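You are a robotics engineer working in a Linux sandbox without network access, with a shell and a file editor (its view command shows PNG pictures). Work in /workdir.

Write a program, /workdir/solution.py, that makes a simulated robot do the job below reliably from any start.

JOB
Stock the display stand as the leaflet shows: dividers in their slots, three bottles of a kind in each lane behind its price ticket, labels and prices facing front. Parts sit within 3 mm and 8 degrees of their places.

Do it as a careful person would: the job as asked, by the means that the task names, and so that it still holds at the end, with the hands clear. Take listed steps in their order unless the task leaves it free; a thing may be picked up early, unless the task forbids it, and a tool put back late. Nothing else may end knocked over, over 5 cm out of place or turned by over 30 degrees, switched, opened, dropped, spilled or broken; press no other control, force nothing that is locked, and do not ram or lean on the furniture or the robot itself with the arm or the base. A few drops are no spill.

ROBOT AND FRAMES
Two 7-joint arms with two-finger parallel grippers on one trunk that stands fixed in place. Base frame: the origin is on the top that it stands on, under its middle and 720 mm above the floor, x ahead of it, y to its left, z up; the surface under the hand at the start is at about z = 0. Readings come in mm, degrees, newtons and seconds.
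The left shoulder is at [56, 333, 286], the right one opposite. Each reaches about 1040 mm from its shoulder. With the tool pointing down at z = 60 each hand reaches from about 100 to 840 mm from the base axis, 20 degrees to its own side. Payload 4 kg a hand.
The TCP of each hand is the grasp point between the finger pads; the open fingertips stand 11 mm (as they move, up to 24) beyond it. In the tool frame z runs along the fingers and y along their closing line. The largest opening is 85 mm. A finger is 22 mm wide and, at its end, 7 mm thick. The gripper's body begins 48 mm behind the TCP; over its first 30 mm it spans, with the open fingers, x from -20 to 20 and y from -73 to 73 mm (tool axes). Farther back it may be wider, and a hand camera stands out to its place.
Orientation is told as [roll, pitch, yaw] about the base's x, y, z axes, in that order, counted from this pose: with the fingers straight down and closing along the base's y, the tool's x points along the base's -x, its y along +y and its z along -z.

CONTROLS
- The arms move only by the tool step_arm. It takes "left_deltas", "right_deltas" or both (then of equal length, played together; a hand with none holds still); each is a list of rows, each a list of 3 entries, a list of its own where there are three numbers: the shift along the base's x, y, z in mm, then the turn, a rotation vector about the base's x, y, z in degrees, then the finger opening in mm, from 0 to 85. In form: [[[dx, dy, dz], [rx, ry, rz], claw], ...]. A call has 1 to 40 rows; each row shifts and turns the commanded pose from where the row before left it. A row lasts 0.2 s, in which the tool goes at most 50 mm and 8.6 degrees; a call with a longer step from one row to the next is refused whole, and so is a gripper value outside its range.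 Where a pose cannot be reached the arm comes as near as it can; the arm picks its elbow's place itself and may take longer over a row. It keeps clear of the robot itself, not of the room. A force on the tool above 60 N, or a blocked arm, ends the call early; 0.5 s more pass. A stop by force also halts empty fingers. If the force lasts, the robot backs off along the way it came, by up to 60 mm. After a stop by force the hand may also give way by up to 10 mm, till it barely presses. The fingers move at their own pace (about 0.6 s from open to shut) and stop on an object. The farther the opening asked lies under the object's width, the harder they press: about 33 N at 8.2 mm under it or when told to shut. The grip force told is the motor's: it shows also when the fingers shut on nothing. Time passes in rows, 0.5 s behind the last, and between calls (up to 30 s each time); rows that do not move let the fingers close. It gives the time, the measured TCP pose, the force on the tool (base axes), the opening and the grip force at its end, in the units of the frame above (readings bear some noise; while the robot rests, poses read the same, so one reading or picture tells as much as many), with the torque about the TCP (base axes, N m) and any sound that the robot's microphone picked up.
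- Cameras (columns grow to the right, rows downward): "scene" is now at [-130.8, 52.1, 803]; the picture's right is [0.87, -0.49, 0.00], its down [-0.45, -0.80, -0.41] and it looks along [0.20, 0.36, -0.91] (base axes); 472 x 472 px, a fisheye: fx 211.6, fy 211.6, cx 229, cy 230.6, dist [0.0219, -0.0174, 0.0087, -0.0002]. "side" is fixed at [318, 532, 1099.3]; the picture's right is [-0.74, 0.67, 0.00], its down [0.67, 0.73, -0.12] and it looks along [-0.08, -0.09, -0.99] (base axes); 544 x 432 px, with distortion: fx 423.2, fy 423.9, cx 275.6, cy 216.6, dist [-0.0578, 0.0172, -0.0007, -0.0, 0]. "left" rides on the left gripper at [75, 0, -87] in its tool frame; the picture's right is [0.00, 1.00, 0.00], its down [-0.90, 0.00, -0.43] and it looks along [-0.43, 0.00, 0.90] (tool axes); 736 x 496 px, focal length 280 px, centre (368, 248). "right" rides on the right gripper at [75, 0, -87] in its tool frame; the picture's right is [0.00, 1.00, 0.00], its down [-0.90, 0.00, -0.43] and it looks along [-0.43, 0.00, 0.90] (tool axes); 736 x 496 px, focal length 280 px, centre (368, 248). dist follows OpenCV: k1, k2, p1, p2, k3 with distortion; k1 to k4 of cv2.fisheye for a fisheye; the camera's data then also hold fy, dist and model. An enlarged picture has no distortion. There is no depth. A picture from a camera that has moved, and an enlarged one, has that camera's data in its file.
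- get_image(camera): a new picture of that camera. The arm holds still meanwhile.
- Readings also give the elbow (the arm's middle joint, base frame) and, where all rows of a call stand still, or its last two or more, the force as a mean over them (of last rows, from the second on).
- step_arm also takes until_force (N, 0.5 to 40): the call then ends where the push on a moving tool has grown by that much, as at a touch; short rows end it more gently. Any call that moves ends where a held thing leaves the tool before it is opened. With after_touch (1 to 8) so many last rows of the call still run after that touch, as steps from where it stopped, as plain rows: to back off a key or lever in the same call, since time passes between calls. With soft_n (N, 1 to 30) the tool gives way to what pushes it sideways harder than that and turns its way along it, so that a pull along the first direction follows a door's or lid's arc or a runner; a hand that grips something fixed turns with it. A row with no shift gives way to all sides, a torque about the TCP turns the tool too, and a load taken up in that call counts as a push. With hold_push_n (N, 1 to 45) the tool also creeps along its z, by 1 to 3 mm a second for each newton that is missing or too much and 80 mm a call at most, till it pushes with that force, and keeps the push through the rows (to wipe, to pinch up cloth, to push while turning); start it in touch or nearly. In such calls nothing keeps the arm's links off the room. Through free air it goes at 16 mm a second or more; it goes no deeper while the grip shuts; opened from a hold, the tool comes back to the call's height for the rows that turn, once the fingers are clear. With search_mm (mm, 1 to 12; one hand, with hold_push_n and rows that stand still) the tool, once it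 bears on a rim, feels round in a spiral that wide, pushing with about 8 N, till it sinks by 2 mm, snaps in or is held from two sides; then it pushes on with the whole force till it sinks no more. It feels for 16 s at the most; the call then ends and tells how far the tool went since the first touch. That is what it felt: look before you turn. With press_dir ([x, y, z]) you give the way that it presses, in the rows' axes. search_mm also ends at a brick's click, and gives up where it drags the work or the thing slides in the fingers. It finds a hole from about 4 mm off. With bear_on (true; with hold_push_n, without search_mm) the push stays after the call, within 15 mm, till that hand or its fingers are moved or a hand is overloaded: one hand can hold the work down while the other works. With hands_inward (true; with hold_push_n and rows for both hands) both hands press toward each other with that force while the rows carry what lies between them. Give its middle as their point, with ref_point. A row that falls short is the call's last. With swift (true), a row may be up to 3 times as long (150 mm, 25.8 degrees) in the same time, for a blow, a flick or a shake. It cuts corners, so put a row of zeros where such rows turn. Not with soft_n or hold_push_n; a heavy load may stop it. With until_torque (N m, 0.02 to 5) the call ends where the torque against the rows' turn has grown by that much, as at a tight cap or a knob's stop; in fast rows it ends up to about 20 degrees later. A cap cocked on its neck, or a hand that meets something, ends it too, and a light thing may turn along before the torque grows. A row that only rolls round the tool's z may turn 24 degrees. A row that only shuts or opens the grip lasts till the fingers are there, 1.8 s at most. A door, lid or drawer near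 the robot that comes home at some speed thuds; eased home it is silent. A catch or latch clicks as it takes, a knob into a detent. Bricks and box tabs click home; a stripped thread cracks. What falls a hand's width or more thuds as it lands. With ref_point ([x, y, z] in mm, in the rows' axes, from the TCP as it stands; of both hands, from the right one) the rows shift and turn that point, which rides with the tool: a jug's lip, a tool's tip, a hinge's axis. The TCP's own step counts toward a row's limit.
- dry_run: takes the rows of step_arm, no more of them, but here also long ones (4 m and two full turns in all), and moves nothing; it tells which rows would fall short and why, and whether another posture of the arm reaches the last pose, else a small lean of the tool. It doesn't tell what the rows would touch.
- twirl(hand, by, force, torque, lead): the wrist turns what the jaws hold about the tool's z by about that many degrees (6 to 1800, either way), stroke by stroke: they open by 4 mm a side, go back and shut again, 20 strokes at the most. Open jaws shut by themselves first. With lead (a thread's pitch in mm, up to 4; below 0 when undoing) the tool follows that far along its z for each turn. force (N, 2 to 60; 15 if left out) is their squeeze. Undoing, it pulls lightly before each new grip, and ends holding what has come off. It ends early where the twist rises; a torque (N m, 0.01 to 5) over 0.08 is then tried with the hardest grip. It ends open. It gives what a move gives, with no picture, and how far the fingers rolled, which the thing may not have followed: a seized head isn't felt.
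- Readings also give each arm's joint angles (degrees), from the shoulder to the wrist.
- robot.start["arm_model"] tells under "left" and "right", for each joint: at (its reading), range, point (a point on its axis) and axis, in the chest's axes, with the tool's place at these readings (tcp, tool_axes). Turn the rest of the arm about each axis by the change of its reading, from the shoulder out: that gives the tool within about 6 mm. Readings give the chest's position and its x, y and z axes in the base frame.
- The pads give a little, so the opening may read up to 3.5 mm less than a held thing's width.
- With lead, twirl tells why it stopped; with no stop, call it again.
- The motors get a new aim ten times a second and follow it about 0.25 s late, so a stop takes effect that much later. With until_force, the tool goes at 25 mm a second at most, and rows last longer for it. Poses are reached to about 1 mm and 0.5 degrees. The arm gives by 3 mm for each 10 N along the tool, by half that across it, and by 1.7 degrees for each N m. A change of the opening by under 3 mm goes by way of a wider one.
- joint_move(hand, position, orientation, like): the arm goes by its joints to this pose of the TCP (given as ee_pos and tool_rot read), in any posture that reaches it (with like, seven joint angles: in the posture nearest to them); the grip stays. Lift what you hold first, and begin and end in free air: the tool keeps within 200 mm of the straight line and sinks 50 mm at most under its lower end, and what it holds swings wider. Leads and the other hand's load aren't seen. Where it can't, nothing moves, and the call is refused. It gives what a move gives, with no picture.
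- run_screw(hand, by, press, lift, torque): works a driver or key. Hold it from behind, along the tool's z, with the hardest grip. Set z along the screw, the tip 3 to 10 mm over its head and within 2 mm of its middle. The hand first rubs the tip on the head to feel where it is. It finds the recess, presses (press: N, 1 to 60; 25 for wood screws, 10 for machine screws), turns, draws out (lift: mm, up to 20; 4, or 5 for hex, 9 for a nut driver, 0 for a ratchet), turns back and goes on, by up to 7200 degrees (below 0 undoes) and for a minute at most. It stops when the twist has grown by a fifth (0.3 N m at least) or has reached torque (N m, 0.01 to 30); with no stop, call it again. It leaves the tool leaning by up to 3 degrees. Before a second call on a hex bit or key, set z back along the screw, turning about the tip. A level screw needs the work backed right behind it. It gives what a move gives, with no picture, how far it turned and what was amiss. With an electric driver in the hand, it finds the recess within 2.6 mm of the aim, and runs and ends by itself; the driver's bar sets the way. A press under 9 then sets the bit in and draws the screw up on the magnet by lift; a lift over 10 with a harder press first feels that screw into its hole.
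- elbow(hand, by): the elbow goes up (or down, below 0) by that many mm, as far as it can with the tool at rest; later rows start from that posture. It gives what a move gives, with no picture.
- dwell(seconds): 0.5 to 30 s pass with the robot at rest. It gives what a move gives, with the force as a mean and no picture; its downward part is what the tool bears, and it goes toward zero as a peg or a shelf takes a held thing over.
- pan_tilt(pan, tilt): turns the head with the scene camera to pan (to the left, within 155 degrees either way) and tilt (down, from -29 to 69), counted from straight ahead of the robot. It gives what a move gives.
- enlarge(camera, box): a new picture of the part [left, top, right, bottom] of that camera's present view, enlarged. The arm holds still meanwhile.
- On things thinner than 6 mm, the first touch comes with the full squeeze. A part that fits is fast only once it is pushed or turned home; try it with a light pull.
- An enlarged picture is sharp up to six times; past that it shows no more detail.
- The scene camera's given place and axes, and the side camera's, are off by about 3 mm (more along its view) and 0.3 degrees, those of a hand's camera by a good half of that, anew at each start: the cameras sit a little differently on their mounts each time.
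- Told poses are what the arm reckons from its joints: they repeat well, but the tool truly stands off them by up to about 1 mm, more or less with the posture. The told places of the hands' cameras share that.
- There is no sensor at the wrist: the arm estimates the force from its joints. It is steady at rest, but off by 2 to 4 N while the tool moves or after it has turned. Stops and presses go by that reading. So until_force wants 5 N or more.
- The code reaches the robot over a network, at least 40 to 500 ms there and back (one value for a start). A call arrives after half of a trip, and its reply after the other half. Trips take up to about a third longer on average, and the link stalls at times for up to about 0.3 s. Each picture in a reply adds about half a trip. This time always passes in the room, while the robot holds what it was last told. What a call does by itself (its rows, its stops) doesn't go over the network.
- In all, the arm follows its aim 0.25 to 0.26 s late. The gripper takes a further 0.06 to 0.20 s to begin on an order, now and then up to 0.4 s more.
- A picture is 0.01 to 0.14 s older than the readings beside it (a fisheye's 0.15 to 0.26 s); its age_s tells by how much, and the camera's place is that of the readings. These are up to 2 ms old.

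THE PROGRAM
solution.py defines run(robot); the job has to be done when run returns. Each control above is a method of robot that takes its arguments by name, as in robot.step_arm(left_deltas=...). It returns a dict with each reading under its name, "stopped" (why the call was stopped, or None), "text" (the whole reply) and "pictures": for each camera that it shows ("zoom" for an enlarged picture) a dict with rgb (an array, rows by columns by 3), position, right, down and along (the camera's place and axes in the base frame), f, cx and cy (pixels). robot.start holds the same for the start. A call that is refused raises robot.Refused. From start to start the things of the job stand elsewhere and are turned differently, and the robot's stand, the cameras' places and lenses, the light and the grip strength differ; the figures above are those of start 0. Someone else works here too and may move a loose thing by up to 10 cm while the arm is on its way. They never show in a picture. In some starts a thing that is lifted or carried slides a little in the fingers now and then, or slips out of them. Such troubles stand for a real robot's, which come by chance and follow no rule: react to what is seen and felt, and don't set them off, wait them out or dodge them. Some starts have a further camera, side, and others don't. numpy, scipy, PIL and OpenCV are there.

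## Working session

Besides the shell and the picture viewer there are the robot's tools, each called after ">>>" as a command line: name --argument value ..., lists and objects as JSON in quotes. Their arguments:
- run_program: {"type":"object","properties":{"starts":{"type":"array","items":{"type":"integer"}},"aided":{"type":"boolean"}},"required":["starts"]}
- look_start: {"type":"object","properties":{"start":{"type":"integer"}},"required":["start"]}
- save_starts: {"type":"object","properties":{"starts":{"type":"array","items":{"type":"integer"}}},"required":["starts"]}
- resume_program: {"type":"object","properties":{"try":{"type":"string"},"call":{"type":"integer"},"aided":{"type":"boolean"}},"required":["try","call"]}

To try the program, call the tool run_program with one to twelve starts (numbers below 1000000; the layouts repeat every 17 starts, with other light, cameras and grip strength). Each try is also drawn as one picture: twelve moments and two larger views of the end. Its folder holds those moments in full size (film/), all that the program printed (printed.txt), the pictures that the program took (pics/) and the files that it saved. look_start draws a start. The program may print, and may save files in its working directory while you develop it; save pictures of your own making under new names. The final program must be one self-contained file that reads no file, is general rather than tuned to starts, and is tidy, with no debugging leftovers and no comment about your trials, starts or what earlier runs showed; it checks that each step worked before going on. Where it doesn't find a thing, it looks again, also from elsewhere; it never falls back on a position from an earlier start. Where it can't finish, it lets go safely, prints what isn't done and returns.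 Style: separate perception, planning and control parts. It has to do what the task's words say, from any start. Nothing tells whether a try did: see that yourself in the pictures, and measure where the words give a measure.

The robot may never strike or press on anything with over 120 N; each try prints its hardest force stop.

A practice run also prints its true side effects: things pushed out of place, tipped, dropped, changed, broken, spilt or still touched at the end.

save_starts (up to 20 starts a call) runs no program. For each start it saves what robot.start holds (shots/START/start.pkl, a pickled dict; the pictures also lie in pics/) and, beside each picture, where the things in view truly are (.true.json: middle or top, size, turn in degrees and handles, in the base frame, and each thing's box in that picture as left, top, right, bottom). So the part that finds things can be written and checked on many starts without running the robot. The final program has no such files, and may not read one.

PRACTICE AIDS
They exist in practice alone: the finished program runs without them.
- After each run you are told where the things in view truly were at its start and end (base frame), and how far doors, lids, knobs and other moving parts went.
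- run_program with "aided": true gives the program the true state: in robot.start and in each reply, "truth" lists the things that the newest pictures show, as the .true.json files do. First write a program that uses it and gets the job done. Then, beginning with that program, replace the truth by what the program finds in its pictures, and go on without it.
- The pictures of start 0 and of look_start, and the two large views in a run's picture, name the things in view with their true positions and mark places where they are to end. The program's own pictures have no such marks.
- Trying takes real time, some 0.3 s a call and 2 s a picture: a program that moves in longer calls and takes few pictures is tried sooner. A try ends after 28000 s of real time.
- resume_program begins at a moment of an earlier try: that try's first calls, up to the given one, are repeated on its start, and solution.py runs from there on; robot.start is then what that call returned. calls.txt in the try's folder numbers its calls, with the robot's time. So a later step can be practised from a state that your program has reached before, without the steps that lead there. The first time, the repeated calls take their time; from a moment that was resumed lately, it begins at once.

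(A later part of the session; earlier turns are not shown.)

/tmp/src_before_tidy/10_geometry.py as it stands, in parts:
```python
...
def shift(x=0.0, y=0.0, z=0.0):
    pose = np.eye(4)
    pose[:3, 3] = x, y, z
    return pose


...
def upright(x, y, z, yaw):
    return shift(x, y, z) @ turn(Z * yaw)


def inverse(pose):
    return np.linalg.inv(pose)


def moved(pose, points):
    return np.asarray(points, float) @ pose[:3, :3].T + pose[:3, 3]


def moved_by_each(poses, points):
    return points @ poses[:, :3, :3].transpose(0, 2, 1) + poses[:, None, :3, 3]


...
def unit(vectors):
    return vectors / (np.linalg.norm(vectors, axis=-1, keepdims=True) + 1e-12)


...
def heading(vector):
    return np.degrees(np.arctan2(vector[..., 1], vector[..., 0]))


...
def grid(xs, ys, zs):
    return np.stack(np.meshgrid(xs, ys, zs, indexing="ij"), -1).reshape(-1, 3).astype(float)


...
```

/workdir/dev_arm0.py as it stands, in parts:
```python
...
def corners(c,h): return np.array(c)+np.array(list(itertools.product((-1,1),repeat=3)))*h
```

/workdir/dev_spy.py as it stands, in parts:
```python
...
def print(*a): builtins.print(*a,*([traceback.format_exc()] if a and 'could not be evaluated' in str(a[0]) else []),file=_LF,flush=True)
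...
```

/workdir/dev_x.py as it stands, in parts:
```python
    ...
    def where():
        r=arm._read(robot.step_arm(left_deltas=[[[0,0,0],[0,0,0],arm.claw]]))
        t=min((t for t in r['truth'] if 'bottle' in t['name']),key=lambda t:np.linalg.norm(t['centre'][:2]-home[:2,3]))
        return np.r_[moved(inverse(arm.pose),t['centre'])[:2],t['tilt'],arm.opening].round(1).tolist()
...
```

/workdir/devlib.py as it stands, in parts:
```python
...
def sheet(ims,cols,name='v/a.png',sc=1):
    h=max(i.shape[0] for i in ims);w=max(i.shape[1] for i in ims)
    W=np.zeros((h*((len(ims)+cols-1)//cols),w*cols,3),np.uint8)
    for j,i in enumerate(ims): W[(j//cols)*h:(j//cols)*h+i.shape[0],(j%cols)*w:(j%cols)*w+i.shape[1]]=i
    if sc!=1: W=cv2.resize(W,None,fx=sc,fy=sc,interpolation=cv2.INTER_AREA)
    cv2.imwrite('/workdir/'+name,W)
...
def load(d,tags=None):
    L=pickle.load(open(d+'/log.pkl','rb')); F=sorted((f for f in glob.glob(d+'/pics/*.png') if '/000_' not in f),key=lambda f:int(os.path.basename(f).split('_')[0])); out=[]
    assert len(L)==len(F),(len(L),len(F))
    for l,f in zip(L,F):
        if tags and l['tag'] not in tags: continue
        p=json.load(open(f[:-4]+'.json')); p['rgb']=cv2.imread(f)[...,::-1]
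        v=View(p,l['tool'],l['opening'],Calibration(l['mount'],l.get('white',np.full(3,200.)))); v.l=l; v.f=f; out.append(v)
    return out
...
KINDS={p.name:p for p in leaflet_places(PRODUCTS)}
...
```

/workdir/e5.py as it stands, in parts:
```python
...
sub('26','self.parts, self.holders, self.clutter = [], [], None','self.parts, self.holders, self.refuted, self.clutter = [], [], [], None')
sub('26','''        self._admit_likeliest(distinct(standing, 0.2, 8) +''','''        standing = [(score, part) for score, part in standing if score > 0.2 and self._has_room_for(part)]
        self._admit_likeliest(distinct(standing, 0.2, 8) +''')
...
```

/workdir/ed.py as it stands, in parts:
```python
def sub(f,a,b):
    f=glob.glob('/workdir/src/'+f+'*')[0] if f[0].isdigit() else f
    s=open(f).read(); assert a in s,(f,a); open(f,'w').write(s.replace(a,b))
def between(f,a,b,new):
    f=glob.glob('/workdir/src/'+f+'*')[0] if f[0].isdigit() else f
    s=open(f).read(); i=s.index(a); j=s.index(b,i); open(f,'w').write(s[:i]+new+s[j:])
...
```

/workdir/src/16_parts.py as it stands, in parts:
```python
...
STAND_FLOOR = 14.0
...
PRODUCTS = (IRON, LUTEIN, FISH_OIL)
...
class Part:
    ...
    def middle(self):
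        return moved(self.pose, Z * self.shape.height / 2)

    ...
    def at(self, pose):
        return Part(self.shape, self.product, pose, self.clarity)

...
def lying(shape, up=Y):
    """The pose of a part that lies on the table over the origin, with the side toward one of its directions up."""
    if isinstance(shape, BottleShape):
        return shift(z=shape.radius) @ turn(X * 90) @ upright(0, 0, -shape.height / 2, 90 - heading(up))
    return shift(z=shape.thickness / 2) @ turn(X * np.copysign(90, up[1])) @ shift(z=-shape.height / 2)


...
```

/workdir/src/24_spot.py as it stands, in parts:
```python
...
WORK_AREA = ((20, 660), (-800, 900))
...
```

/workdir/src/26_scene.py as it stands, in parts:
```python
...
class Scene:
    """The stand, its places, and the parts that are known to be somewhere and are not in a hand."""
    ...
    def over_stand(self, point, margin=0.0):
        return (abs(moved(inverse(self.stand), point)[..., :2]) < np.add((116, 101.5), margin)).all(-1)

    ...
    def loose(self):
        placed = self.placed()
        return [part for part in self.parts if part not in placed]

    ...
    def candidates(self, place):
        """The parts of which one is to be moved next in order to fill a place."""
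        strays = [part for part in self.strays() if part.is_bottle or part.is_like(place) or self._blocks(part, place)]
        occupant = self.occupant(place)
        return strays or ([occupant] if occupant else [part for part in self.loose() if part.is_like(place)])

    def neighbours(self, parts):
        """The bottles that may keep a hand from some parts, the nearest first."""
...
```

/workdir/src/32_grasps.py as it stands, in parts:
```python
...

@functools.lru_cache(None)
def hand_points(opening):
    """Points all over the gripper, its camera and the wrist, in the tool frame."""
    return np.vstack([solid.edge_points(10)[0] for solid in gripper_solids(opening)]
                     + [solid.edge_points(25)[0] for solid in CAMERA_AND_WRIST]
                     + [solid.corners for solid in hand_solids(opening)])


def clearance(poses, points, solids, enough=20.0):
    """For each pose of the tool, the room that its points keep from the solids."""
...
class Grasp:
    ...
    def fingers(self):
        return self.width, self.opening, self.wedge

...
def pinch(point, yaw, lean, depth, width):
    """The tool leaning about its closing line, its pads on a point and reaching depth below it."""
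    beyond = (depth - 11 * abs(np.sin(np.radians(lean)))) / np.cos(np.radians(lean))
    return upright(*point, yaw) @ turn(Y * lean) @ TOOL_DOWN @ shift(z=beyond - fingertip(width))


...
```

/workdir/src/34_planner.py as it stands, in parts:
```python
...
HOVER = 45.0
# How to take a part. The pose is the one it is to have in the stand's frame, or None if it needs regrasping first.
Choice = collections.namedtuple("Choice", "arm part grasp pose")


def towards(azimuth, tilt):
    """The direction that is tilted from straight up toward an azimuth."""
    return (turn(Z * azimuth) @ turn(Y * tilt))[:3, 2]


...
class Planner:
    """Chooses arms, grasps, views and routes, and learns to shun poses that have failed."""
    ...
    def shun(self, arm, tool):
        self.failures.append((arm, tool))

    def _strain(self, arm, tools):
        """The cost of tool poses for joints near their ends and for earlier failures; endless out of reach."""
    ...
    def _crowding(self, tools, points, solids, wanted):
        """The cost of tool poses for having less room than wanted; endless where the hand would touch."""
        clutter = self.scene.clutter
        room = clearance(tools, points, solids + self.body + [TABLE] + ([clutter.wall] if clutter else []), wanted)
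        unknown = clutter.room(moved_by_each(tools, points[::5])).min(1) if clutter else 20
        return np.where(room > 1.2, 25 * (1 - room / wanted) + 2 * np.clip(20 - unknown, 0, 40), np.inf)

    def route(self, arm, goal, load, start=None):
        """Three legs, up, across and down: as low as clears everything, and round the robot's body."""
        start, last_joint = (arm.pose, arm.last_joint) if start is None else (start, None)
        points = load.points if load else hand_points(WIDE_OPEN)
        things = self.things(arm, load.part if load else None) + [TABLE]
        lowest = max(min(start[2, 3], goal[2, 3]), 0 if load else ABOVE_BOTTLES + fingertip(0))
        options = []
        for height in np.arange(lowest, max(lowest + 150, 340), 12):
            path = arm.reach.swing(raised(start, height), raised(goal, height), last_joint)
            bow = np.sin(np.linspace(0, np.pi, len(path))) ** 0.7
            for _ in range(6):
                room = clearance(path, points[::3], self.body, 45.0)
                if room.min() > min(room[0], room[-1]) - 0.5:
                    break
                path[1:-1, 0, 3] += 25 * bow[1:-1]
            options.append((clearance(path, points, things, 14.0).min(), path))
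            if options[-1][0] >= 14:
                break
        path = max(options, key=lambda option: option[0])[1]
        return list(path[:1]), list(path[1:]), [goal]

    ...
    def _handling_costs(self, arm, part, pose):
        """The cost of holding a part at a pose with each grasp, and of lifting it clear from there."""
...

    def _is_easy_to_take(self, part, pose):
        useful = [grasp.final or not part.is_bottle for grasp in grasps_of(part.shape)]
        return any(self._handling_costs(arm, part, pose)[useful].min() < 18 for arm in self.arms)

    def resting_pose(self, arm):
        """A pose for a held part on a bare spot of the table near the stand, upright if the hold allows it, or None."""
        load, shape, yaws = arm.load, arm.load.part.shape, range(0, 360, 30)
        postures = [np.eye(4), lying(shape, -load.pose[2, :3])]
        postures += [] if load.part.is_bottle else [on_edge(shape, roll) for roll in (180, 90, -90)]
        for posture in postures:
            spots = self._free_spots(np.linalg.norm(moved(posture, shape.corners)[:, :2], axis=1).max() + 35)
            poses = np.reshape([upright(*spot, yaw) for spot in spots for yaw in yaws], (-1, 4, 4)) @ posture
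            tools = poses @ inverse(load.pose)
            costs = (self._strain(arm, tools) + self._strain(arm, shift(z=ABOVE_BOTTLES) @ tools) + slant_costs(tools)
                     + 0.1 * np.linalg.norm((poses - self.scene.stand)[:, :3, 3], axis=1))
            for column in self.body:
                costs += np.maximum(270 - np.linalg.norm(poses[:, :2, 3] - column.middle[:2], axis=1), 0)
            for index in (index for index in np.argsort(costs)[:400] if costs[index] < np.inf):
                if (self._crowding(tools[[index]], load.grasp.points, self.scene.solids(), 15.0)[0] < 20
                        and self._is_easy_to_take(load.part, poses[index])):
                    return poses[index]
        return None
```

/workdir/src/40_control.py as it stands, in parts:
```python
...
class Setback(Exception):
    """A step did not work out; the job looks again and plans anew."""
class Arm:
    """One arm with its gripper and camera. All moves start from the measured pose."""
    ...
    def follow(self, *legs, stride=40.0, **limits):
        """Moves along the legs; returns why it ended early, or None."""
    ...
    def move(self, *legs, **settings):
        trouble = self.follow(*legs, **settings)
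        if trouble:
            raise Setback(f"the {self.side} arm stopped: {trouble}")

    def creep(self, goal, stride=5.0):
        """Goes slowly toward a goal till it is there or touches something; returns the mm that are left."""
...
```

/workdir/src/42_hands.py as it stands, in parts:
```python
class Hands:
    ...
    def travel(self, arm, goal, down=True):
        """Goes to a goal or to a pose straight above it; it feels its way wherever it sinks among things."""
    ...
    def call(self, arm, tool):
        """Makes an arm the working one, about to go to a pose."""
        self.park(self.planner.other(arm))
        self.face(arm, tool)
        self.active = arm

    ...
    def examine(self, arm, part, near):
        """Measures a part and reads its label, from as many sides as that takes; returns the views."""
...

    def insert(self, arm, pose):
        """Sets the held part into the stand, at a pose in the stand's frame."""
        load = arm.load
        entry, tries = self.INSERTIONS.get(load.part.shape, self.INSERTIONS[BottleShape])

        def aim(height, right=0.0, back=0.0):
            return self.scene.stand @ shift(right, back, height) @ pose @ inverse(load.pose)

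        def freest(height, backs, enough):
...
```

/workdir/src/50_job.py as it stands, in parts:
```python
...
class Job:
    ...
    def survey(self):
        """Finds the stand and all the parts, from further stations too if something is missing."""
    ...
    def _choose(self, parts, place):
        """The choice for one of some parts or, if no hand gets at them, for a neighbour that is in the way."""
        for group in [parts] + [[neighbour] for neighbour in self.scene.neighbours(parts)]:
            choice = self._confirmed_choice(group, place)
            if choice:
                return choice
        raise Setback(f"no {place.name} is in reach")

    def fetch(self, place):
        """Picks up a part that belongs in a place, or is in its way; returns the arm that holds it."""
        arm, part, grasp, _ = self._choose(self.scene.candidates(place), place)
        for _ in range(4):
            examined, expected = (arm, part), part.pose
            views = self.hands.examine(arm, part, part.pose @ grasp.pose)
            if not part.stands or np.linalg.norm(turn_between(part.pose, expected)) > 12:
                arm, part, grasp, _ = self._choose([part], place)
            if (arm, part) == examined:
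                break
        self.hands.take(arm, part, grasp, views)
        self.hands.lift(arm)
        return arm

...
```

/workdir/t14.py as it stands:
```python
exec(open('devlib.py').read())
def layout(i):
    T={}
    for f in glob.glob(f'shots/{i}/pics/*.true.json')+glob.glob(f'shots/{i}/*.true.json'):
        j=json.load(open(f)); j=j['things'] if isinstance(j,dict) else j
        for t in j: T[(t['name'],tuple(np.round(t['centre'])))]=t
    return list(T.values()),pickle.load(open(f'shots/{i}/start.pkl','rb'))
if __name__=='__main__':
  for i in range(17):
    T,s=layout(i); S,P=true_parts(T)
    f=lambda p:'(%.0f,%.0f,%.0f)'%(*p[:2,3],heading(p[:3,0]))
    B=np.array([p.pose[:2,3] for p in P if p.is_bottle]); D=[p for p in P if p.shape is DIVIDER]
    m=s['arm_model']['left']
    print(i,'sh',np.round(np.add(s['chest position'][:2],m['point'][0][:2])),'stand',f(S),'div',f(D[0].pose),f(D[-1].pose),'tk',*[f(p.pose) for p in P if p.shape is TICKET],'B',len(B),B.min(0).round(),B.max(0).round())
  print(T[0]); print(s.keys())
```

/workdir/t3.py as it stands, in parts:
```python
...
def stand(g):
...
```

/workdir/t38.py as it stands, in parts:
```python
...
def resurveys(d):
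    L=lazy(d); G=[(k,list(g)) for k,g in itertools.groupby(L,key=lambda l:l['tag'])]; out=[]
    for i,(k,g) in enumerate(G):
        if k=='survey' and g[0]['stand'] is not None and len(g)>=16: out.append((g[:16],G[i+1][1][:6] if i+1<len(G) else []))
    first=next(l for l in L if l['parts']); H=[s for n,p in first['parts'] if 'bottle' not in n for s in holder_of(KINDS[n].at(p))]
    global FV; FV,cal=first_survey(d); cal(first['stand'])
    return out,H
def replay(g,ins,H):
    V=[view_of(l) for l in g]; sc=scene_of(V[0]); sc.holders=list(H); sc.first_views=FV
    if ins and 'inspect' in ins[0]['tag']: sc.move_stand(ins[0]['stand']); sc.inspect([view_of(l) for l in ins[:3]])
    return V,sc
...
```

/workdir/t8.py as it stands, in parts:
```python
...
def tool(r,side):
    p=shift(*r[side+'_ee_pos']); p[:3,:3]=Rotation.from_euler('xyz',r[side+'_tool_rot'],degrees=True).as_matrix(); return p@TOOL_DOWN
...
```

```bash
cd /workdir; cat devlib.py; cat t65.py; cat ed.py; grep -n "_AREA" src/*.py | head; ls t7*.py; cat t75.py t76.py 2>/dev/null | head -60
```

```text
import glob,pickle,json,sys,os,time
for _f in sorted(glob.glob('/workdir/src/*.py')): exec(compile(open(_f).read(),_f,'exec'))
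def draw(view,items,sc=1,gain=1.0,col=(0,0,255),hand=False):
    im=np.clip(view.rgb[...,::-1]*gain,0,255).astype(np.uint8)
    im=cv2.resize(im,None,fx=sc,fy=sc,interpolation=cv2.INTER_CUBIC)
    pts=[]
    for shape,pose in items:
        e=shape.edges(moved(inverse(pose),view.eye)); p=moved(pose,e[:,:3]); pts.append(p[view.shows(p)])
    if hand: pts+=[s.edge_points(1)[0] for s in view.hand]
    for p in pts:
        for u in (view.project(p)+.5)*sc-.5:
            if abs(u).max()<5000: cv2.circle(im,tuple(np.round(u*16).astype(int).tolist()),10,col,-1,cv2.LINE_AA,4)
    return im
def sheet(ims,cols,name='v/a.png',sc=1):
    h=max(i.shape[0] for i in ims);w=max(i.shape[1] for i in ims)
    W=np.zeros((h*((len(ims)+cols-1)//cols),w*cols,3),np.uint8)
    for j,i in enumerate(ims): W[(j//cols)*h:(j//cols)*h+i.shape[0],(j%cols)*w:(j%cols)*w+i.shape[1]]=i
    if sc!=1: W=cv2.resize(W,None,fx=sc,fy=sc,interpolation=cv2.INTER_AREA)
    cv2.imwrite('/workdir/'+name,W)
np.set_printoptions(suppress=True,linewidth=200,precision=2)
exec(open('/workdir/dev_spy.py').read().split('def true_parts')[1].split('LOG=[]')[0].join(['def true_parts','']))
def load(d,tags=None):
    L=pickle.load(open(d+'/log.pkl','rb')); F=sorted((f for f in glob.glob(d+'/pics/*.png') if '/000_' not in f),key=lambda f:int(os.path.basename(f).split('_')[0])); out=[]
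    assert len(L)==len(F),(len(L),len(F))
    for l,f in zip(L,F):
        if tags and l['tag'] not in tags: continue
        p=json.load(open(f[:-4]+'.json')); p['rgb']=cv2.imread(f)[...,::-1]
        v=View(p,l['tool'],l['opening'],Calibration(l['mount'],l.get('white',np.full(3,200.)))); v.l=l; v.f=f; out.append(v)
    return out
def all_truth(V):
    P=[];S=None
    for v in V:
        s,ps=true_parts(v.l['truth']); S=s if s is not None else S
        P+=[p for p in ps if not any(gap(p.pose,q.pose)<10 for q in P)]
    for p,pr in zip(sorted([p for p in P if p.shape is TICKET],key=lambda p:p.pose[1,3]),(IRON,FISH_OIL,LUTEIN)): p.product=pr
    return S,P

def survey_views(d):
    V=load(d,['survey']); L=pickle.load(open(d+'/log.pkl','rb'))
    for side in('left','right'):
        vs=[v for v in V if v.l['side']==side]; w=guess_white(vs)
        ms=[l['mount'] for l in L if l['side']==side]
        for v in vs: v.calibrate(Calibration(ms[-1],w))
    return V
KINDS={p.name:p for p in leaflet_places(PRODUCTS)}
def scene_of(v):
    sc=Scene(v.l['stand'],PRODUCTS); sc.parts=[KINDS[n].at(p) for n,p in v.l['parts']]; return sc
def lazy(d):
    L=pickle.load(open(d+'/log.pkl','rb')); F=sorted((f for f in glob.glob(d+'/pics/*.png') if '/000_' not in f),key=lambda f:int(os.path.basename(f).split('_')[0]))
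    for l,f in zip(L,F): l['f']=f
    return L[:len(F)]
def view_of(l):
    f=l['f']; p=json.load(open(f[:-4]+'.json')); p['rgb']=cv2.imread(f)[...,::-1]
    v=View(p,l['tool'],l['opening'],Calibration(l['mount'],l.get('white',np.full(3,200.)))); v.l=l; v.f=f; return v

def first_survey(d):
    """views of the first survey, uncalibrated, and a function that calibrates them"""
    L=lazy(d); V=[view_of(l) for l in L if l['tag']=='survey' and l['n']<45][:16]
    for s in('left','right'):
        vs=[v for v in V if v.l['side']==s]; w=guess_white(vs)
        for v in vs: v.calibrate(Calibration(np.eye(4),w))
    def cal(S):
        for s in('left','right'):
            vs=[v for v in V if v.l['side']==s]; C=[view_of(l) for l in L if '_calibrate' in l['tag'] and l['side']==s][:3]
            c=Calibration([l['mount'] for l in L if l['side']==s][-1],find_white(C or vs,S))
            for v in vs: v.calibrate(c)
    return V,cal
# planner regression: all layouts, with handover chains and touch-up grasps in the full stand
import sys; sys.argv[0]='x'; exec(open('t15.py').read())
for i in map(int,sys.argv[1:]):
    arms,pl,sc=setup(i); act=arms[0]; out=[]; t=time.time()
    for place in sc.places:
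        c=pl.choose(sc.candidates(place),place,act)
        if c is None: out.append('NONE' if sc.candidates(place) else '.'); sc.parts.append(sc.on_stand(place)); continue
        act,part,g,pose=c; s='%s%.0f'%(act.side[0],angle_between(g.pose[:3,2],-Z)); sc.parts.remove(part)
        for _ in range(4):
            if pose is not None or part.is_bottle or pl.placings(act,part,place)[0][grasps_of(part.shape).index(g)]<np.inf: break
            act.load=Load(part,g,inverse(g.pose)); h=pl.handover(act,place); act.load=None
            if h is None: s+='>NOHAND'; break
            act,g=pl.other(act),h[0]; s+='>%s%.0f'%(act.side[0],angle_between(g.pose[:3,2],-Z))
        out.append(s+'*'*(pose is None and part.is_bottle)); sc.parts.append(sc.on_stand(place))
    tu=[pl.choose([sc.occupant(p)],p,act) for p in sc.places[7:]]
    print(i,round(time.time()-t),*out,'| touch',*['%.0f'%angle_between(c[2].pose[:3,2],-Z) if c and c[3] is not None else 'X' for c in tu],flush=True)
def sub(f,a,b):
    f=glob.glob('/workdir/src/'+f+'*')[0] if f[0].isdigit() else f
    s=open(f).read(); assert a in s,(f,a); open(f,'w').write(s.replace(a,b))
def between(f,a,b,new):
    f=glob.glob('/workdir/src/'+f+'*')[0] if f[0].isdigit() else f
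    s=open(f).read(); i=s.index(a); j=s.index(b,i); open(f,'w').write(s[:i]+new+s[j:])
import glob
src/24_spot.py:2:WORK_AREA = ((20, 660), (-800, 900))
src/24_spot.py:3:REACHED_AREA = ((-80, 800), (-1000, 1000))
src/24_spot.py:42:    def spot(self, faces, postures, freedom, area=WORK_AREA):
src/26_scene.py:306:        self.axes = [np.arange(0, 850, self.CELL), np.arange(*WORK_AREA[1], self.CELL), np.arange(0, 300, self.CELL)]
src/26_scene.py:323:        edge = max(np.percentile(farthest, 95) + 2 * self.CELL, WORK_AREA[0][1] + self.CELL)
src/26_scene.py:556:        searches = (([flat], ON_LEVEL, REACHED_AREA, 8), ([shift(z=STAND_FLOOR) @ flat], ON_LEVEL, round_stand, 4),
src/26_scene.py:557:                    (leans, ANY_WAY, WORK_AREA, 10))
t7.py
t70.py
t71.py
t72.py
t73.py
t74.py
```

```bash
cd /workdir && cat src/30_kinematics.py; for s in 328 329 330 332; do echo "--- $s"; tail -14 runs/030_start$s/log.txt | head -3;  grep -A6 "surveyed" runs/030_start$s/log.txt | tail -7 | cut -c1-170; done
```

```text
# ======================================================================================
# Planning: reach, clearance and the choice of grasps and views
# ======================================================================================

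class Reach:
    """What one arm can reach with its elbow up, and paths that swing round its base."""

    UPPER_ARM, FOREARM, HAND = 420.8, 314.3, 309.5

    def __init__(self, shoulder):
        self.shoulder = np.asarray(shoulder, float)

    def _wrist(self, poses):
        return poses[..., :3, 3] - self.HAND * poses[..., :3, 2] - self.shoulder

    def bearing(self, pose):
        return heading(self._wrist(pose))

    def spin(self, poses):
        """The tool's turn about its own axis, counted from the middle of the last joint's range."""
        elbow_axis = unit(np.cross(Z, self._wrist(poses)))
        return angle_about(poses[..., :3, 2], -elbow_axis, poses[..., :3, 1])

    def margin(self, poses):
        """Degrees left to the nearest joint limit or singular posture; below 0 is out of reach."""
        wrist, tool = self._wrist(poses), poses[..., :3, 2]
        span = np.linalg.norm(wrist, axis=-1)
        upper, fore = self.UPPER_ARM, self.FOREARM
        elbow_bend = np.degrees(np.arccos(np.clip((span**2 - upper**2 - fore**2) / (2 * upper * fore), -1, 1)))
        dip = np.arccos(np.clip((span**2 + fore**2 - upper**2) / (2 * span * fore), -1, 1))[..., None]
        elbow_axis = unit(np.cross(Z, wrist))
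        forearm = unit(wrist) * np.cos(dip) + np.cross(elbow_axis, unit(wrist)) * np.sin(dip)
        wrist_axis = unit(np.cross(forearm, tool))
        wrist_bend = angle_between(forearm, tool)
        forearm_roll = angle_about(forearm, elbow_axis, wrist_axis)
        spin = self.spin(poses)
        last_joint = spin - angle_about(tool, elbow_axis, wrist_axis)
        radius = np.linalg.norm(wrist[..., :2], axis=-1)
        return np.min([elbow_bend - 20, 141 - elbow_bend, wrist_bend - 18, 112 - wrist_bend,
                       75 - abs(forearm_roll), 160 - abs(spin), 160 - abs(last_joint), (radius - 170) / 4], axis=0)

    def _coordinates(self, pose):
        wrist = self._wrist(pose)
        lean = turn(-Z * heading(wrist))[:3, :3] @ pose[:3, 2]
        return np.array([heading(wrist), np.hypot(*wrist[:2]), pose[2, 3], self.spin(pose), *lean])

    def _pose(self, coordinates):
        bearing, radius, height, spin = coordinates[:4]
        tool = unit(coordinates[4:])
        across = unit(-Y + tool * tool[1])
        pose = shift(radius + self.HAND * tool[0], self.HAND * tool[1], height)
        pose[:3, :3] = np.column_stack([np.cross(across, tool), across, tool])
        return upright(*self.shoulder[:2], 0, bearing) @ pose @ turn(Z * spin)

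    def swing(self, start, goal, last_joint=None):
        """Poses from start to goal that cut across where they can, but go round the arm's base
        and keep the last joint in its range."""
        first, last = self._coordinates(start), self._coordinates(goal)
        if last_joint is not None:
            first[3] = last_joint + wrapped(first[3] - last_joint)
        shares = np.linspace(0, 1, 2 + int(np.linalg.norm((last - first) * [0.8, 0.1, 0.1, 0.2, 12, 12, 12])))
        path = first + np.outer(shares, last - first)
        sweep = np.radians(np.clip(abs(last[0] - first[0]), 1, 170))
        chord = np.sin(sweep) / (np.sin(sweep * (1 - shares)) / first[1] + np.sin(sweep * shares) / last[1])
        path[:, 1] = np.maximum(chord, np.minimum(path[:, 1], 300))
        return np.array([self._pose(coordinates) for coordinates in path])

    def station(self, bearing, radius, height, spin):
        """A pose with the tool pointing down, given by its bearing and distance from the arm's base."""
        return self._pose(np.array([bearing, radius, height, spin, 0, 0, -1.0]))


class Lens:
    """What a hand camera shows of points that are given in its tool's frame."""

    def __init__(self, view):
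        self.from_tool = inverse(view.told) @ view.tool
        self.focal, self.centre, self.size = view.focal, view.centre, view.size

    def pixels(self, points):
        local = moved(self.from_tool, points)
        return self.centre + self.focal * local[:, :2] / np.maximum(local[:, 2:], 1.0)

    def shows(self, points):
        pixels = self.pixels(points)
        return ((pixels > 8) & (pixels < self.size - 8)).all(1) & ~hidden(gripper_solids(WIDE_OPEN), CAMERA, points, 3)

    def box(self, points, border=45):
        """The part of the picture to enlarge so as to show the points."""
        pixels = np.clip(self.pixels(points), 0, self.size)
        size = np.clip(np.ptp(pixels, axis=0) + 2 * border, self.size / 4, self.size)
        size = self.size * (size / self.size).max()
        corner = np.clip((pixels.min(0) + pixels.max(0) - size) / 2, 0, self.size - size)
        return [int(value) for value in (*corner, *(corner + size))]


--- 328
Traceback (most recent call last):
  File "solution.py", line 2648, in run
    try: Job(Spy(robot)).run(); print('END',stamp())
surveyed [417 802s cpu154] [] 
      lutein ticket [186. -11.   1.] terr [-1.6 -0.7  0.1] yaw -0 tilt 90/90 
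      TRUE lane divider [297.0, 66.0, 36.0] tilt 180 
      TRUE price ticket [188.0, -10.0, 1.0] tilt 90
== [417 802s cpu154] lutein ticket 5
   jm 419 right [-89.2, 14.5, 1.6, 76.2, -0.5, 89.3, 68.1]
   jm 420 left [46.5, 14.7, -4.7, 75.9, 1.3, 89.4, 144.5]
--- 329
Traceback (most recent call last):
  File "solution.py", line 2648, in run
    try: Job(Spy(robot)).run(); print('END',stamp())
surveyed [325 791s cpu207] [] 
      divider [329. -36.   9.] terr [ 1.1 -0.1  2.6] yaw 26 tilt 84/90 
      TRUE lane divider [336.0, -34.0, 2.0] tilt 90 
      TRUE lane divider [328.0, -36.0, 6.0] tilt 90
== [325 791s cpu207] divider 2
Setback: no divider is in reach
Traceback (most recent call last):
--- 330
Traceback (most recent call last):
  File "solution.py", line 2648, in run
    try: Job(Spy(robot)).run(); print('END',stamp())
surveyed [285 563s cpu108] [] 
      iron ticket [296. 299.  27.] terr [-0.3 -2.5  0.3] yaw -0 tilt 90/90 
      TRUE price ticket [296.0, 302.0, 27.0] tilt 90
== [285 563s cpu108] iron ticket 4
Setback: no iron ticket is in reach
Traceback (most recent call last):
  File "solution.py", line 2648, in run
--- 332
Traceback (most recent call last):
  File "solution.py", line 2648, in run
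    try: Job(Spy(robot)).run(); print('END',stamp())
surveyed [330 790s cpu164] [] 
      divider [ 301. -136.    2.] terr [ 0.5 -0.1 -0. ] yaw -9 tilt 90/90 
      TRUE lane divider [310.0, 115.0, 36.0] tilt 180 
      TRUE lane divider [301.0, -136.0, 2.0] tilt 90 
      TRUE price ticket [185.0, -170.0, 29.0] tilt 5
== [330 790s cpu164] divider 3
Setback: no divider is in reach
```

```bash
cd /workdir && cp -r src src_before_drag && cat > e1.py <<'EOF'
exec(open('ed.py').read())
sub('32','''@functools.lru_cache(None)
def grasps_of(''','''def presses(plate):
    """Tool poses with the shut fingertips on the upper face of a fallen plate, and their costs."""
    shape, up = plate.shape, np.sign(plate.pose[2, 1])
    offsets = grid(np.array([0, -0.25, 0.25]) * shape.length, [0], (0, -9, 9))
    points = moved(plate.pose, offsets + (0, up * shape.thickness / 2, shape.height / 2))
    ways = list(itertools.product(range(len(points)), range(0, 360, 30), (0, -25, 25)))
    tools = [pinch(points[index], heading(plate.pose[:3, 0]) + yaw, lean, 0, 0) for index, yaw, lean in ways]
    return np.array(tools), np.array([np.linalg.norm(offsets[index]) / 3 + abs(lean) / 2 for index, _, lean in ways])


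@functools.lru_cache(None)
def grasps_of(''')
sub('34','''Choice = collections.namedtuple("Choice", "arm part grasp pose")
''','''Choice = collections.namedtuple("Choice", "arm part grasp pose")
# How to draw a fallen plate into the open: the tool's pose on it, the level way to go, and the plate's pose after it.
Drag = collections.namedtuple("Drag", "arm tool way pose")
''')
between('34','''        clutter = self.scene.clutter
        room = clearance(tools''','''    def route(''','''        clutter, lowest = self.scene.clutter, (points @ tools[:, 2, :3].T).min(0) + tools[:, 2, 3]
        room = np.minimum(clearance(tools, points, solids + self.body + ([clutter.wall] if clutter else []), wanted),
                          lowest + 6)
        unknown = clutter.room(moved_by_each(tools, points[::5])).min(1) if clutter else 20
        costs = 25 * (1 - room / wanted) + 2 * np.clip(20 - unknown, 0, 40)
        return np.where(np.minimum(room, lowest) > 1.2, costs, np.inf)

''')
between('34','''    def _is_easy_to_take(''','''    def resting_pose(''','''    def _is_easy_to_take(self, part, pose):
        useful = [grasp.final or not part.is_bottle for grasp in grasps_of(part.shape)]
        return any(self._handling_costs(arm, part, pose)[useful].min() < 15 for arm in self.arms)

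    def _ways_out(self, plate):
        """Level ways, the shortest first, along which a plate runs into nothing, and how it lies after each."""
        scene, solids, skin = self.scene, self.scene.solids(plate) + self.body, plate.shape.skin
        shares, length = np.linspace(0, 1, 16), plate.pose[:3, 0]
        for distance, azimuth in itertools.product((20, 35, 55, 80, 110, 150), range(0, 360, 15)):
            way = distance * towards(heading(scene.stand[:3, 0]) + azimuth, 90)
            path = np.array([shift(*share * way) @ plate.pose for share in shares])
            room, unknown = clearance(path, skin, solids), scene.clutter.room(moved_by_each(path, skin)).min(1)
            end = (plate.middle + way)[:2]
            on_table = all(low < value < high for value, (low, high) in zip(end, WORK_AREA))
            if on_table and room.min() > min(room[0], 0) - 1 and unknown.min() >= min(unknown[0], 15):
                floor = STAND_FLOOR * scene.over_stand(plate.middle + way)
                yield way, upright(*end, floor, heading(length)) @ lying(plate.shape, Y * plate.pose[2, 1])

    def drag(self, plate):
        """How to draw a fallen plate that is hard to take to where it is easy, or None."""
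        if plate.is_bottle or abs(plate.pose[2, 1]) < 0.5 or self._is_easy_to_take(plate, plate.pose):
            return None
        (tools, costs), solids = presses(plate), self.scene.solids(plate)
        for way, pose in self._ways_out(plate):
            if all(self._is_easy_to_take(plate, shift(*lag * unit(way)) @ pose) for lag in (-8, 0)):
                stages = [shift(*share * way) @ tools for share in (0, 0.5, 1)] + [tools @ shift(z=-HOVER)]
                crowding = np.max([self._crowding(stage, hand_points(0), solids, 8.0) for stage in stages], axis=0)
                totals = np.array([costs + crowding + np.max([self._strain(arm, stage) for stage in stages], axis=0)
                                   for arm in self.arms])
                side, index = np.unravel_index(totals.argmin(), totals.shape)
                if totals.min() < 90:
                    return Drag(self.arms[side], tools[index], way, pose)
        return None

''')
sub('42','''    def insert(self, arm, pose):''','''    def drag(self, plate, arm, tool, way, pose):
        """Draws a fallen plate along under the tips of the shut fingers."""
        arm.claw = 0.0
        self.planner.shun(arm, tool)
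        self.travel(arm, tool @ shift(z=-HOVER))
        arm.move([tool @ shift(z=-25)])
        if arm.creep(tool @ shift(z=8), stride=2) > 22:
            raise Setback(f"the {arm.side} hand does not get at the {plate.name}")
        arm.follow([shift(*way) @ arm.pose], stride=3, hold_push_n=8, press_dir=[0, 0, -1])
        arm.follow([arm.pose @ shift(z=-HOVER)], stride=12)
        plate.pose = pose

    def insert(self, arm, pose):''')
sub('50','''        for group in [parts] + [[neighbour] for neighbour in self.scene.neighbours(parts)]:''','''        for group in [parts] + [[neighbour] for neighbour in self.scene.neighbours(parts)]:''')
sub('50','''    def fetch(self, place):
        """Picks up a part that belongs in a place, or is in its way; returns the arm that holds it."""
        arm, part, grasp, _ = self._choose(self.scene.candidates(place), place)
''','''    def draw_out(self, plate):
        """Draws a plate into the open if it has fallen where the fingers can hardly get round it."""
        examiner = None
        for _ in range(6):
            drag = self.planner.drag(plate)
            if drag is None:
                return
            self.hands.call(drag.arm, drag.tool)
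            if drag.arm is examiner:
                self.hands.drag(plate, *drag)
            self.hands.examine(drag.arm, plate, drag.tool)
            examiner = drag.arm

    def fetch(self, place):
        """Picks up a part that belongs in a place, or is in its way; returns the arm that holds it."""
        for part in self.scene.candidates(place):
            self.draw_out(part)
        arm, part, grasp, _ = self._choose(self.scene.candidates(place), place)
''')
EOF
python3 e1.py; cat t15.py; cat t53.py
```

```text
__name__='x'; exec(open('t14.py').read())
class FakeRobot:
    def __init__(s,st): s.start=st
    def get_image(s,camera): return s.start
def setup(i):
    T,s=layout(i); S,P=true_parts(T); r=FakeRobot(s); arms=[Arm(r,'left'),Arm(r,'right')]; pl=Planner(arms); sc=pl.scene=Scene(S,PRODUCTS)
    tk=sorted([p for p in P if p.shape is TICKET],key=lambda p:p.pose[1,3])
    if len(tk)==2: tk.insert(0,tk[0].at(2*tk[0].pose-tk[1].pose)); P.append(tk[0])
    for p,pr in zip(tk,(IRON,FISH_OIL,LUTEIN)): p.product=pr
    sc.parts=P; sc.holders=[x for p in P if not p.is_bottle for x in holder_of(p)]
    return arms,pl,sc
if sys.argv[0]=='t15.py':
  for i in map(int,sys.argv[1:]):
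    arms,pl,sc=setup(i); act=arms[0]; out=[]; t=time.time(); tr=0
    for place in sc.places:
        c=pl.choose(sc.candidates(place),place,act)
        if c is None: out.append('NONE'); continue
        act,part,g,pose=c; s='%s%.0f'%(act.side[0],angle_between(g.pose[:3,2],-Z))
        if pose is None: s+='*'
        else:
            t1=time.time(); legs=pl.route(act,sc.stand@pose@g.pose,Load(part,g,inverse(g.pose)),part.pose@g.pose); tr+=time.time()-t1
            s+='/m%.0f/h%.0f'%(act.reach.margin(np.array(sum(legs,[part.pose@g.pose]))).min(),legs[0][0][2,3])
        out.append(s); sc.parts.remove(part); sc.parts.append(sc.on_stand(place))
    print(i,round(time.time()-t),round(tr),*out)
# verbose replay of re-surveys for plates
import sys; sys.argv[0]='x'; exec(open('t38.py').read())
_c=Scene._likelihood; R=[]; IMS=[]
def c(s,p,v):
    m=p.middle; r=_c(s,p,v)
    if v is not s.first_views: R.append((r,p,m))
    return r
Scene._likelihood=c
for a in sys.argv[1:]:
    d,*ks=a.split(':'); out,H=resurveys('runs/'+d.replace('_','_start'))
    for k in map(int,ks) if ks else range(len(out)):
        t=time.time(); R.clear(); V,sc=replay(*out[k],H); T={}
        if os.environ.get('I'): V+=[view_of(l) for l in out[k][1][:3] if 'inspect' in l['tag']]
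        sc.survey(V)
        for v in V:
            for x in v.l['truth'] or []: T[x['name'],tuple(np.round(np.array(x['centre'])/20))]=x
        print(d,k,'%.0fs'%(time.time()-t),'missing',[n for n,p in KINDS.items() if sc.missing(p)],'TRUE',[(x['name'][:12],x['centre'],x['tilt']) for x in T.values() if x['tilt']>4])
        n=0
        for r,p,m in sorted(R,key=lambda x:-x[0]):
            x=min(T.values(),key=lambda x:np.linalg.norm(x['centre']-p.middle)); e=p.middle-x['centre']
            if p.tilt<1 and x['tilt']<4 and (np.linalg.norm(e)<4 or p.name=='lutein bottle'): continue
            n+=1
            if n<=int(os.environ.get('N',3)) or p in sc.parts: print('  ','*' if p in sc.parts else ' ','%.2f'%r,p.name,p.middle.round(),e.round(1),'%.0f/%.0f'%(p.tilt,x['tilt']),flush=True)
        if os.environ.get('D'):
            for p in [p for p in sc.loose() if p.tilt>1]:
                for v in best_views(V,moved(p.pose,p.shape.core),sc.solids(p)):
                    c0=(v.project(p.middle)+.5)*3; s=3*(p.shape.length*.5+40)*v.focal/np.linalg.norm(v.eye-p.middle)
                    IMS.append(cv2.resize(cv2.getRectSubPix(draw(v,[(p.shape,p.pose)],3),(int(2*s),int(2*s)),tuple(map(float,c0))),(260,260),interpolation=cv2.INTER_CUBIC))
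if IMS: sheet(IMS,5)
```

```bash
cd /workdir && cat t38.py; cat > t75.py <<'EOF'
# drag planner on the stuck cases
import sys; sys.argv[0]='x'; exec(open('t38.py').read())
ARGS=sys.argv[1:]
class FakeRobot:
    def __init__(s,st): s.start=st
    def get_image(s,camera): return s.start
for a in ARGS:
    d,*ks=a.split(':'); out,H=resurveys('runs/'+d.replace('_','_start'))
    st=pickle.load(open('shots/%d/start.pkl'%(int(d.split('_')[1])%17),'rb'))
    for k in map(int,ks) if ks else range(len(out)):
        V,sc=replay(*out[k],H); sc.survey(V)
        r=FakeRobot(st); arms=[Arm(r,'left'),Arm(r,'right')]; pl=Planner(arms); pl.scene=sc
        sc.first_views=None; pickle.dump((sc.stand,[(p.name,p.pose) for p in sc.parts],sc.holders,sc.clutter),open('cache_%s_%d.pkl'%(d,k),'wb'))
        for p in sc.loose():
            if p.is_bottle or p.stands: continue
            t=time.time(); c=[pl._handling_costs(arm,p,p.pose).min() for arm in arms]; g=pl.drag(p)
            print(d,k,p.name,p.middle.round(),'in stand',moved(inverse(sc.stand),p.middle).round(),'normal z %.2f'%p.pose[2,1],'cost',np.round(c),'drag',g and (g.arm.side,g.way.round(),(g.tool[:3,3]-p.middle).round(),g.tool[:3,2]),'%.0fs'%(time.time()-t),flush=True)
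EOF
ls shots | head -30 | tr '\n' ' '; (python3 t75.py 030_328:-1 030_329:-1 > o1.txt 2>&1 &  python3 t75.py 030_330:-1 030_332:-1 > o2.txt 2>&1; wait); cat o1.txt o2.txt
```

```text
# replay the re-surveys of runs: t38.py run[:k] ...
exec(open('devlib.py').read())
def resurveys(d):
    L=lazy(d); G=[(k,list(g)) for k,g in itertools.groupby(L,key=lambda l:l['tag'])]; out=[]
    for i,(k,g) in enumerate(G):
        if k=='survey' and g[0]['stand'] is not None and len(g)>=16: out.append((g[:16],G[i+1][1][:6] if i+1<len(G) else []))
    first=next(l for l in L if l['parts']); H=[s for n,p in first['parts'] if 'bottle' not in n for s in holder_of(KINDS[n].at(p))]
    global FV; FV,cal=first_survey(d); cal(first['stand'])
    return out,H
def replay(g,ins,H):
    V=[view_of(l) for l in g]; sc=scene_of(V[0]); sc.holders=list(H); sc.first_views=FV
    if ins and 'inspect' in ins[0]['tag']: sc.move_stand(ins[0]['stand']); sc.inspect([view_of(l) for l in ins[:3]])
    return V,sc
if sys.argv[0]=='t38.py':
  for a in sys.argv[1:]:
    d,*ks=a.split(':'); out,H=resurveys('runs/'+d.replace('_','_start'))
    for k in map(int,ks) if ks else range(len(out)):
        t=time.time(); V,sc=replay(*out[k],H); sc.survey(V); T={}
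        for v in V:
            for x in v.l['truth'] or []: T[x['name'],tuple(np.round(np.array(x['centre'])/20))]=x
        print(d,k,'n',V[0].l['n'],'%.0fs'%(time.time()-t),'missing',[n for n,p in KINDS.items() if sc.missing(p)],'TRUE',[(x['name'][:12],x['centre'],x['tilt']) for x in T.values() if x['tilt']>4])
        for p in sc.loose():
            x=min(T.values(),key=lambda x:np.linalg.norm(x['centre']-p.middle)); e=p.middle-x['centre']
            if p.tilt>1 or 5<np.linalg.norm(e)<30: print('    ',p.name,p.middle.round(),e.round(1),'%.0f/%.0f'%(p.tilt,x['tilt']))
0 1 10 11 12 13 14 15 16 2 200 201 202 203 204 205 206 207 208 209 210 211 212 213 214 215 216 217 218 219 030_328 -1 lutein ticket [187. -10.   5.] in stand [ 176. -108.    5.] normal z 0.98 cost [ 2. 60.] drag None 0s
030_329 -1 divider [329. -37.   6.] in stand [143.  -2.   6.] normal z -0.99 cost [inf inf] drag None 1s
030_330 -1 iron ticket [293. 300.  28.] in stand [ 62. -71.  28.] normal z 0.96 cost [22. 70.] drag None 3s
030_332 -1 divider [ 302. -136.    2.] in stand [150.  -7.   2.] normal z 1.00 cost [inf inf] drag ('left', array([80.,  1.,  0.]), array([ 0.,  0., 26.]), array([ 0.,  0., -1.])) 1s
```

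```bash
cd /workdir && cat > t76.py <<'EOF'
exec(open('devlib.py').read())
class FakeRobot:
    def __init__(s,st): s.start=st
    def get_image(s,camera): return s.start
def cached(d,k=-1):
    st=pickle.load(open('shots/%d/start.pkl'%(int(d.split('_')[1])%17),'rb')); r=FakeRobot(st); arms=[Arm(r,'left'),Arm(r,'right')]; pl=Planner(arms)
    S,P,H,C=pickle.load(open('cache_%s_%d.pkl'%(d,k),'rb')); sc=pl.scene=Scene(S,PRODUCTS); sc.parts=[KINDS[n].at(p) for n,p in P]; sc.holders=H; sc.clutter=C
    return arms,pl,sc
def top(sc,c,extra=(),R=300):
    im=np.full((2*R,2*R,3),255,np.uint8); g=grid(range(-R,R),range(-R,R),[0])+(c[0],c[1],5)
    im[(sc.clutter.room(g)<15).reshape(2*R,2*R)]=(200,200,255)
    for col,S in (((0,0,0),sc.solids()),((255,0,0),extra)):
      for s in S: cv2.polylines(im,[cv2.convexHull(np.int32((s.corners[:,:2]-c[:2]+R)[:,::-1]))],True,col)
    return im
if sys.argv[0]=='t76.py':
  ims=[]
  for d in sys.argv[1:]:
    arms,pl,sc=cached(d)
    print(d,[(p.name,p.middle.round().tolist(),round(p.tilt)) for p in sc.loose() if not p.is_bottle])
    for p in sc.loose():
        if p.is_bottle or p.stands: continue
        for way,pose in pl._ways_out(p): print('   ',(sc.stand[:3,:3].T@way).round(),np.round([pl._handling_costs(a,p,pose).min() for a in arms]))
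        ims.append(top(sc,p.middle,p.solids))
  sheet(ims,2,sc=0.8)
EOF
python3 t76.py 030_328 030_329 030_330 030_332 | awk '/^030/{n=0;print;next} n++<12'
```

```text
030_328 [('fish oil ticket', [183.0, -121.0, 29.0], 0), ('lutein ticket', [187.0, -10.0, 5.0], 79)]
    [-17.  10.   0.] [inf inf]
    [-19.   5.   0.] [inf inf]
    [-20.   0.   0.] [inf inf]
    [-19.  -5.   0.] [inf inf]
    [-17. -10.   0.] [16. inf]
    [-14. -14.   0.] [13. 33.]
    [-10. -17.   0.] [ 7. 19.]
    [ -5. -19.   0.] [ 2. 15.]
    [ -0. -20.   0.] [ 2. 15.]
    [  5. -19.   0.] [ 2. 15.]
    [ 10. -17.   0.] [ 2. 16.]
    [ 14. -14.   0.] [ 3. 17.]
030_329 [('iron ticket', [191.0, -262.0, 29.0], 0), ('lutein ticket', [201.0, -86.0, 29.0], 0), ('fish oil ticket', [198.0, -173.0, 29.0], 0), ('divider', [329.0, -37.0, 6.0], 84)]
    [20.  0.  0.] [inf inf]
    [17. 10.  0.] [inf inf]
    [14. 14.  0.] [inf inf]
    [10. 17.  0.] [inf inf]
    [ 5. 19.  0.] [inf inf]
    [ 0. 20.  0.] [inf inf]
    [ 14. -14.   0.] [inf inf]
    [ 17. -10.   0.] [inf inf]
    [19. -5.  0.] [inf inf]
030_330 [('lutein ticket', [95.0, 220.0, 29.0], 0), ('fish oil ticket', [124.0, 138.0, 29.0], 0), ('iron ticket', [293.0, 300.0, 28.0], 89)]
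    [14. 14.  0.] [inf inf]
    [10. 17.  0.] [inf inf]
    [ 5. 19.  0.] [inf inf]
    [ 0. 20.  0.] [inf inf]
    [-5. 19.  0.] [inf inf]
    [ 9. 34.  0.] [inf inf]
    [ 0. 35.  0.] [inf inf]
    [14. 53.  0.] [33. 20.]
    [ 0. 55.  0.] [31. 27.]
    [80. -0.  0.] [13.  1.]
    [ 0. 80.  0.] [28. 25.]
    [-77.  21.   0.] [inf inf]
030_332 [('iron ticket', [206.0, -345.0, 29.0], 0), ('lutein ticket', [186.0, -170.0, 29.0], 0), ('fish oil ticket', [199.0, -256.0, 29.0], 0), ('divider', [302.0, -136.0, 2.0], 90)]
    [ 5. 19.  0.] [inf inf]
    [-0. 20.  0.] [inf inf]
    [-0. 35.  0.] [inf inf]
    [-0. 55.  0.] [21. 21.]
    [-0. 80.  0.] [1. 2.]
    [ -0. 110.   0.] [1. 2.]
    [ -0. 150.   0.] [1. 2.]
```

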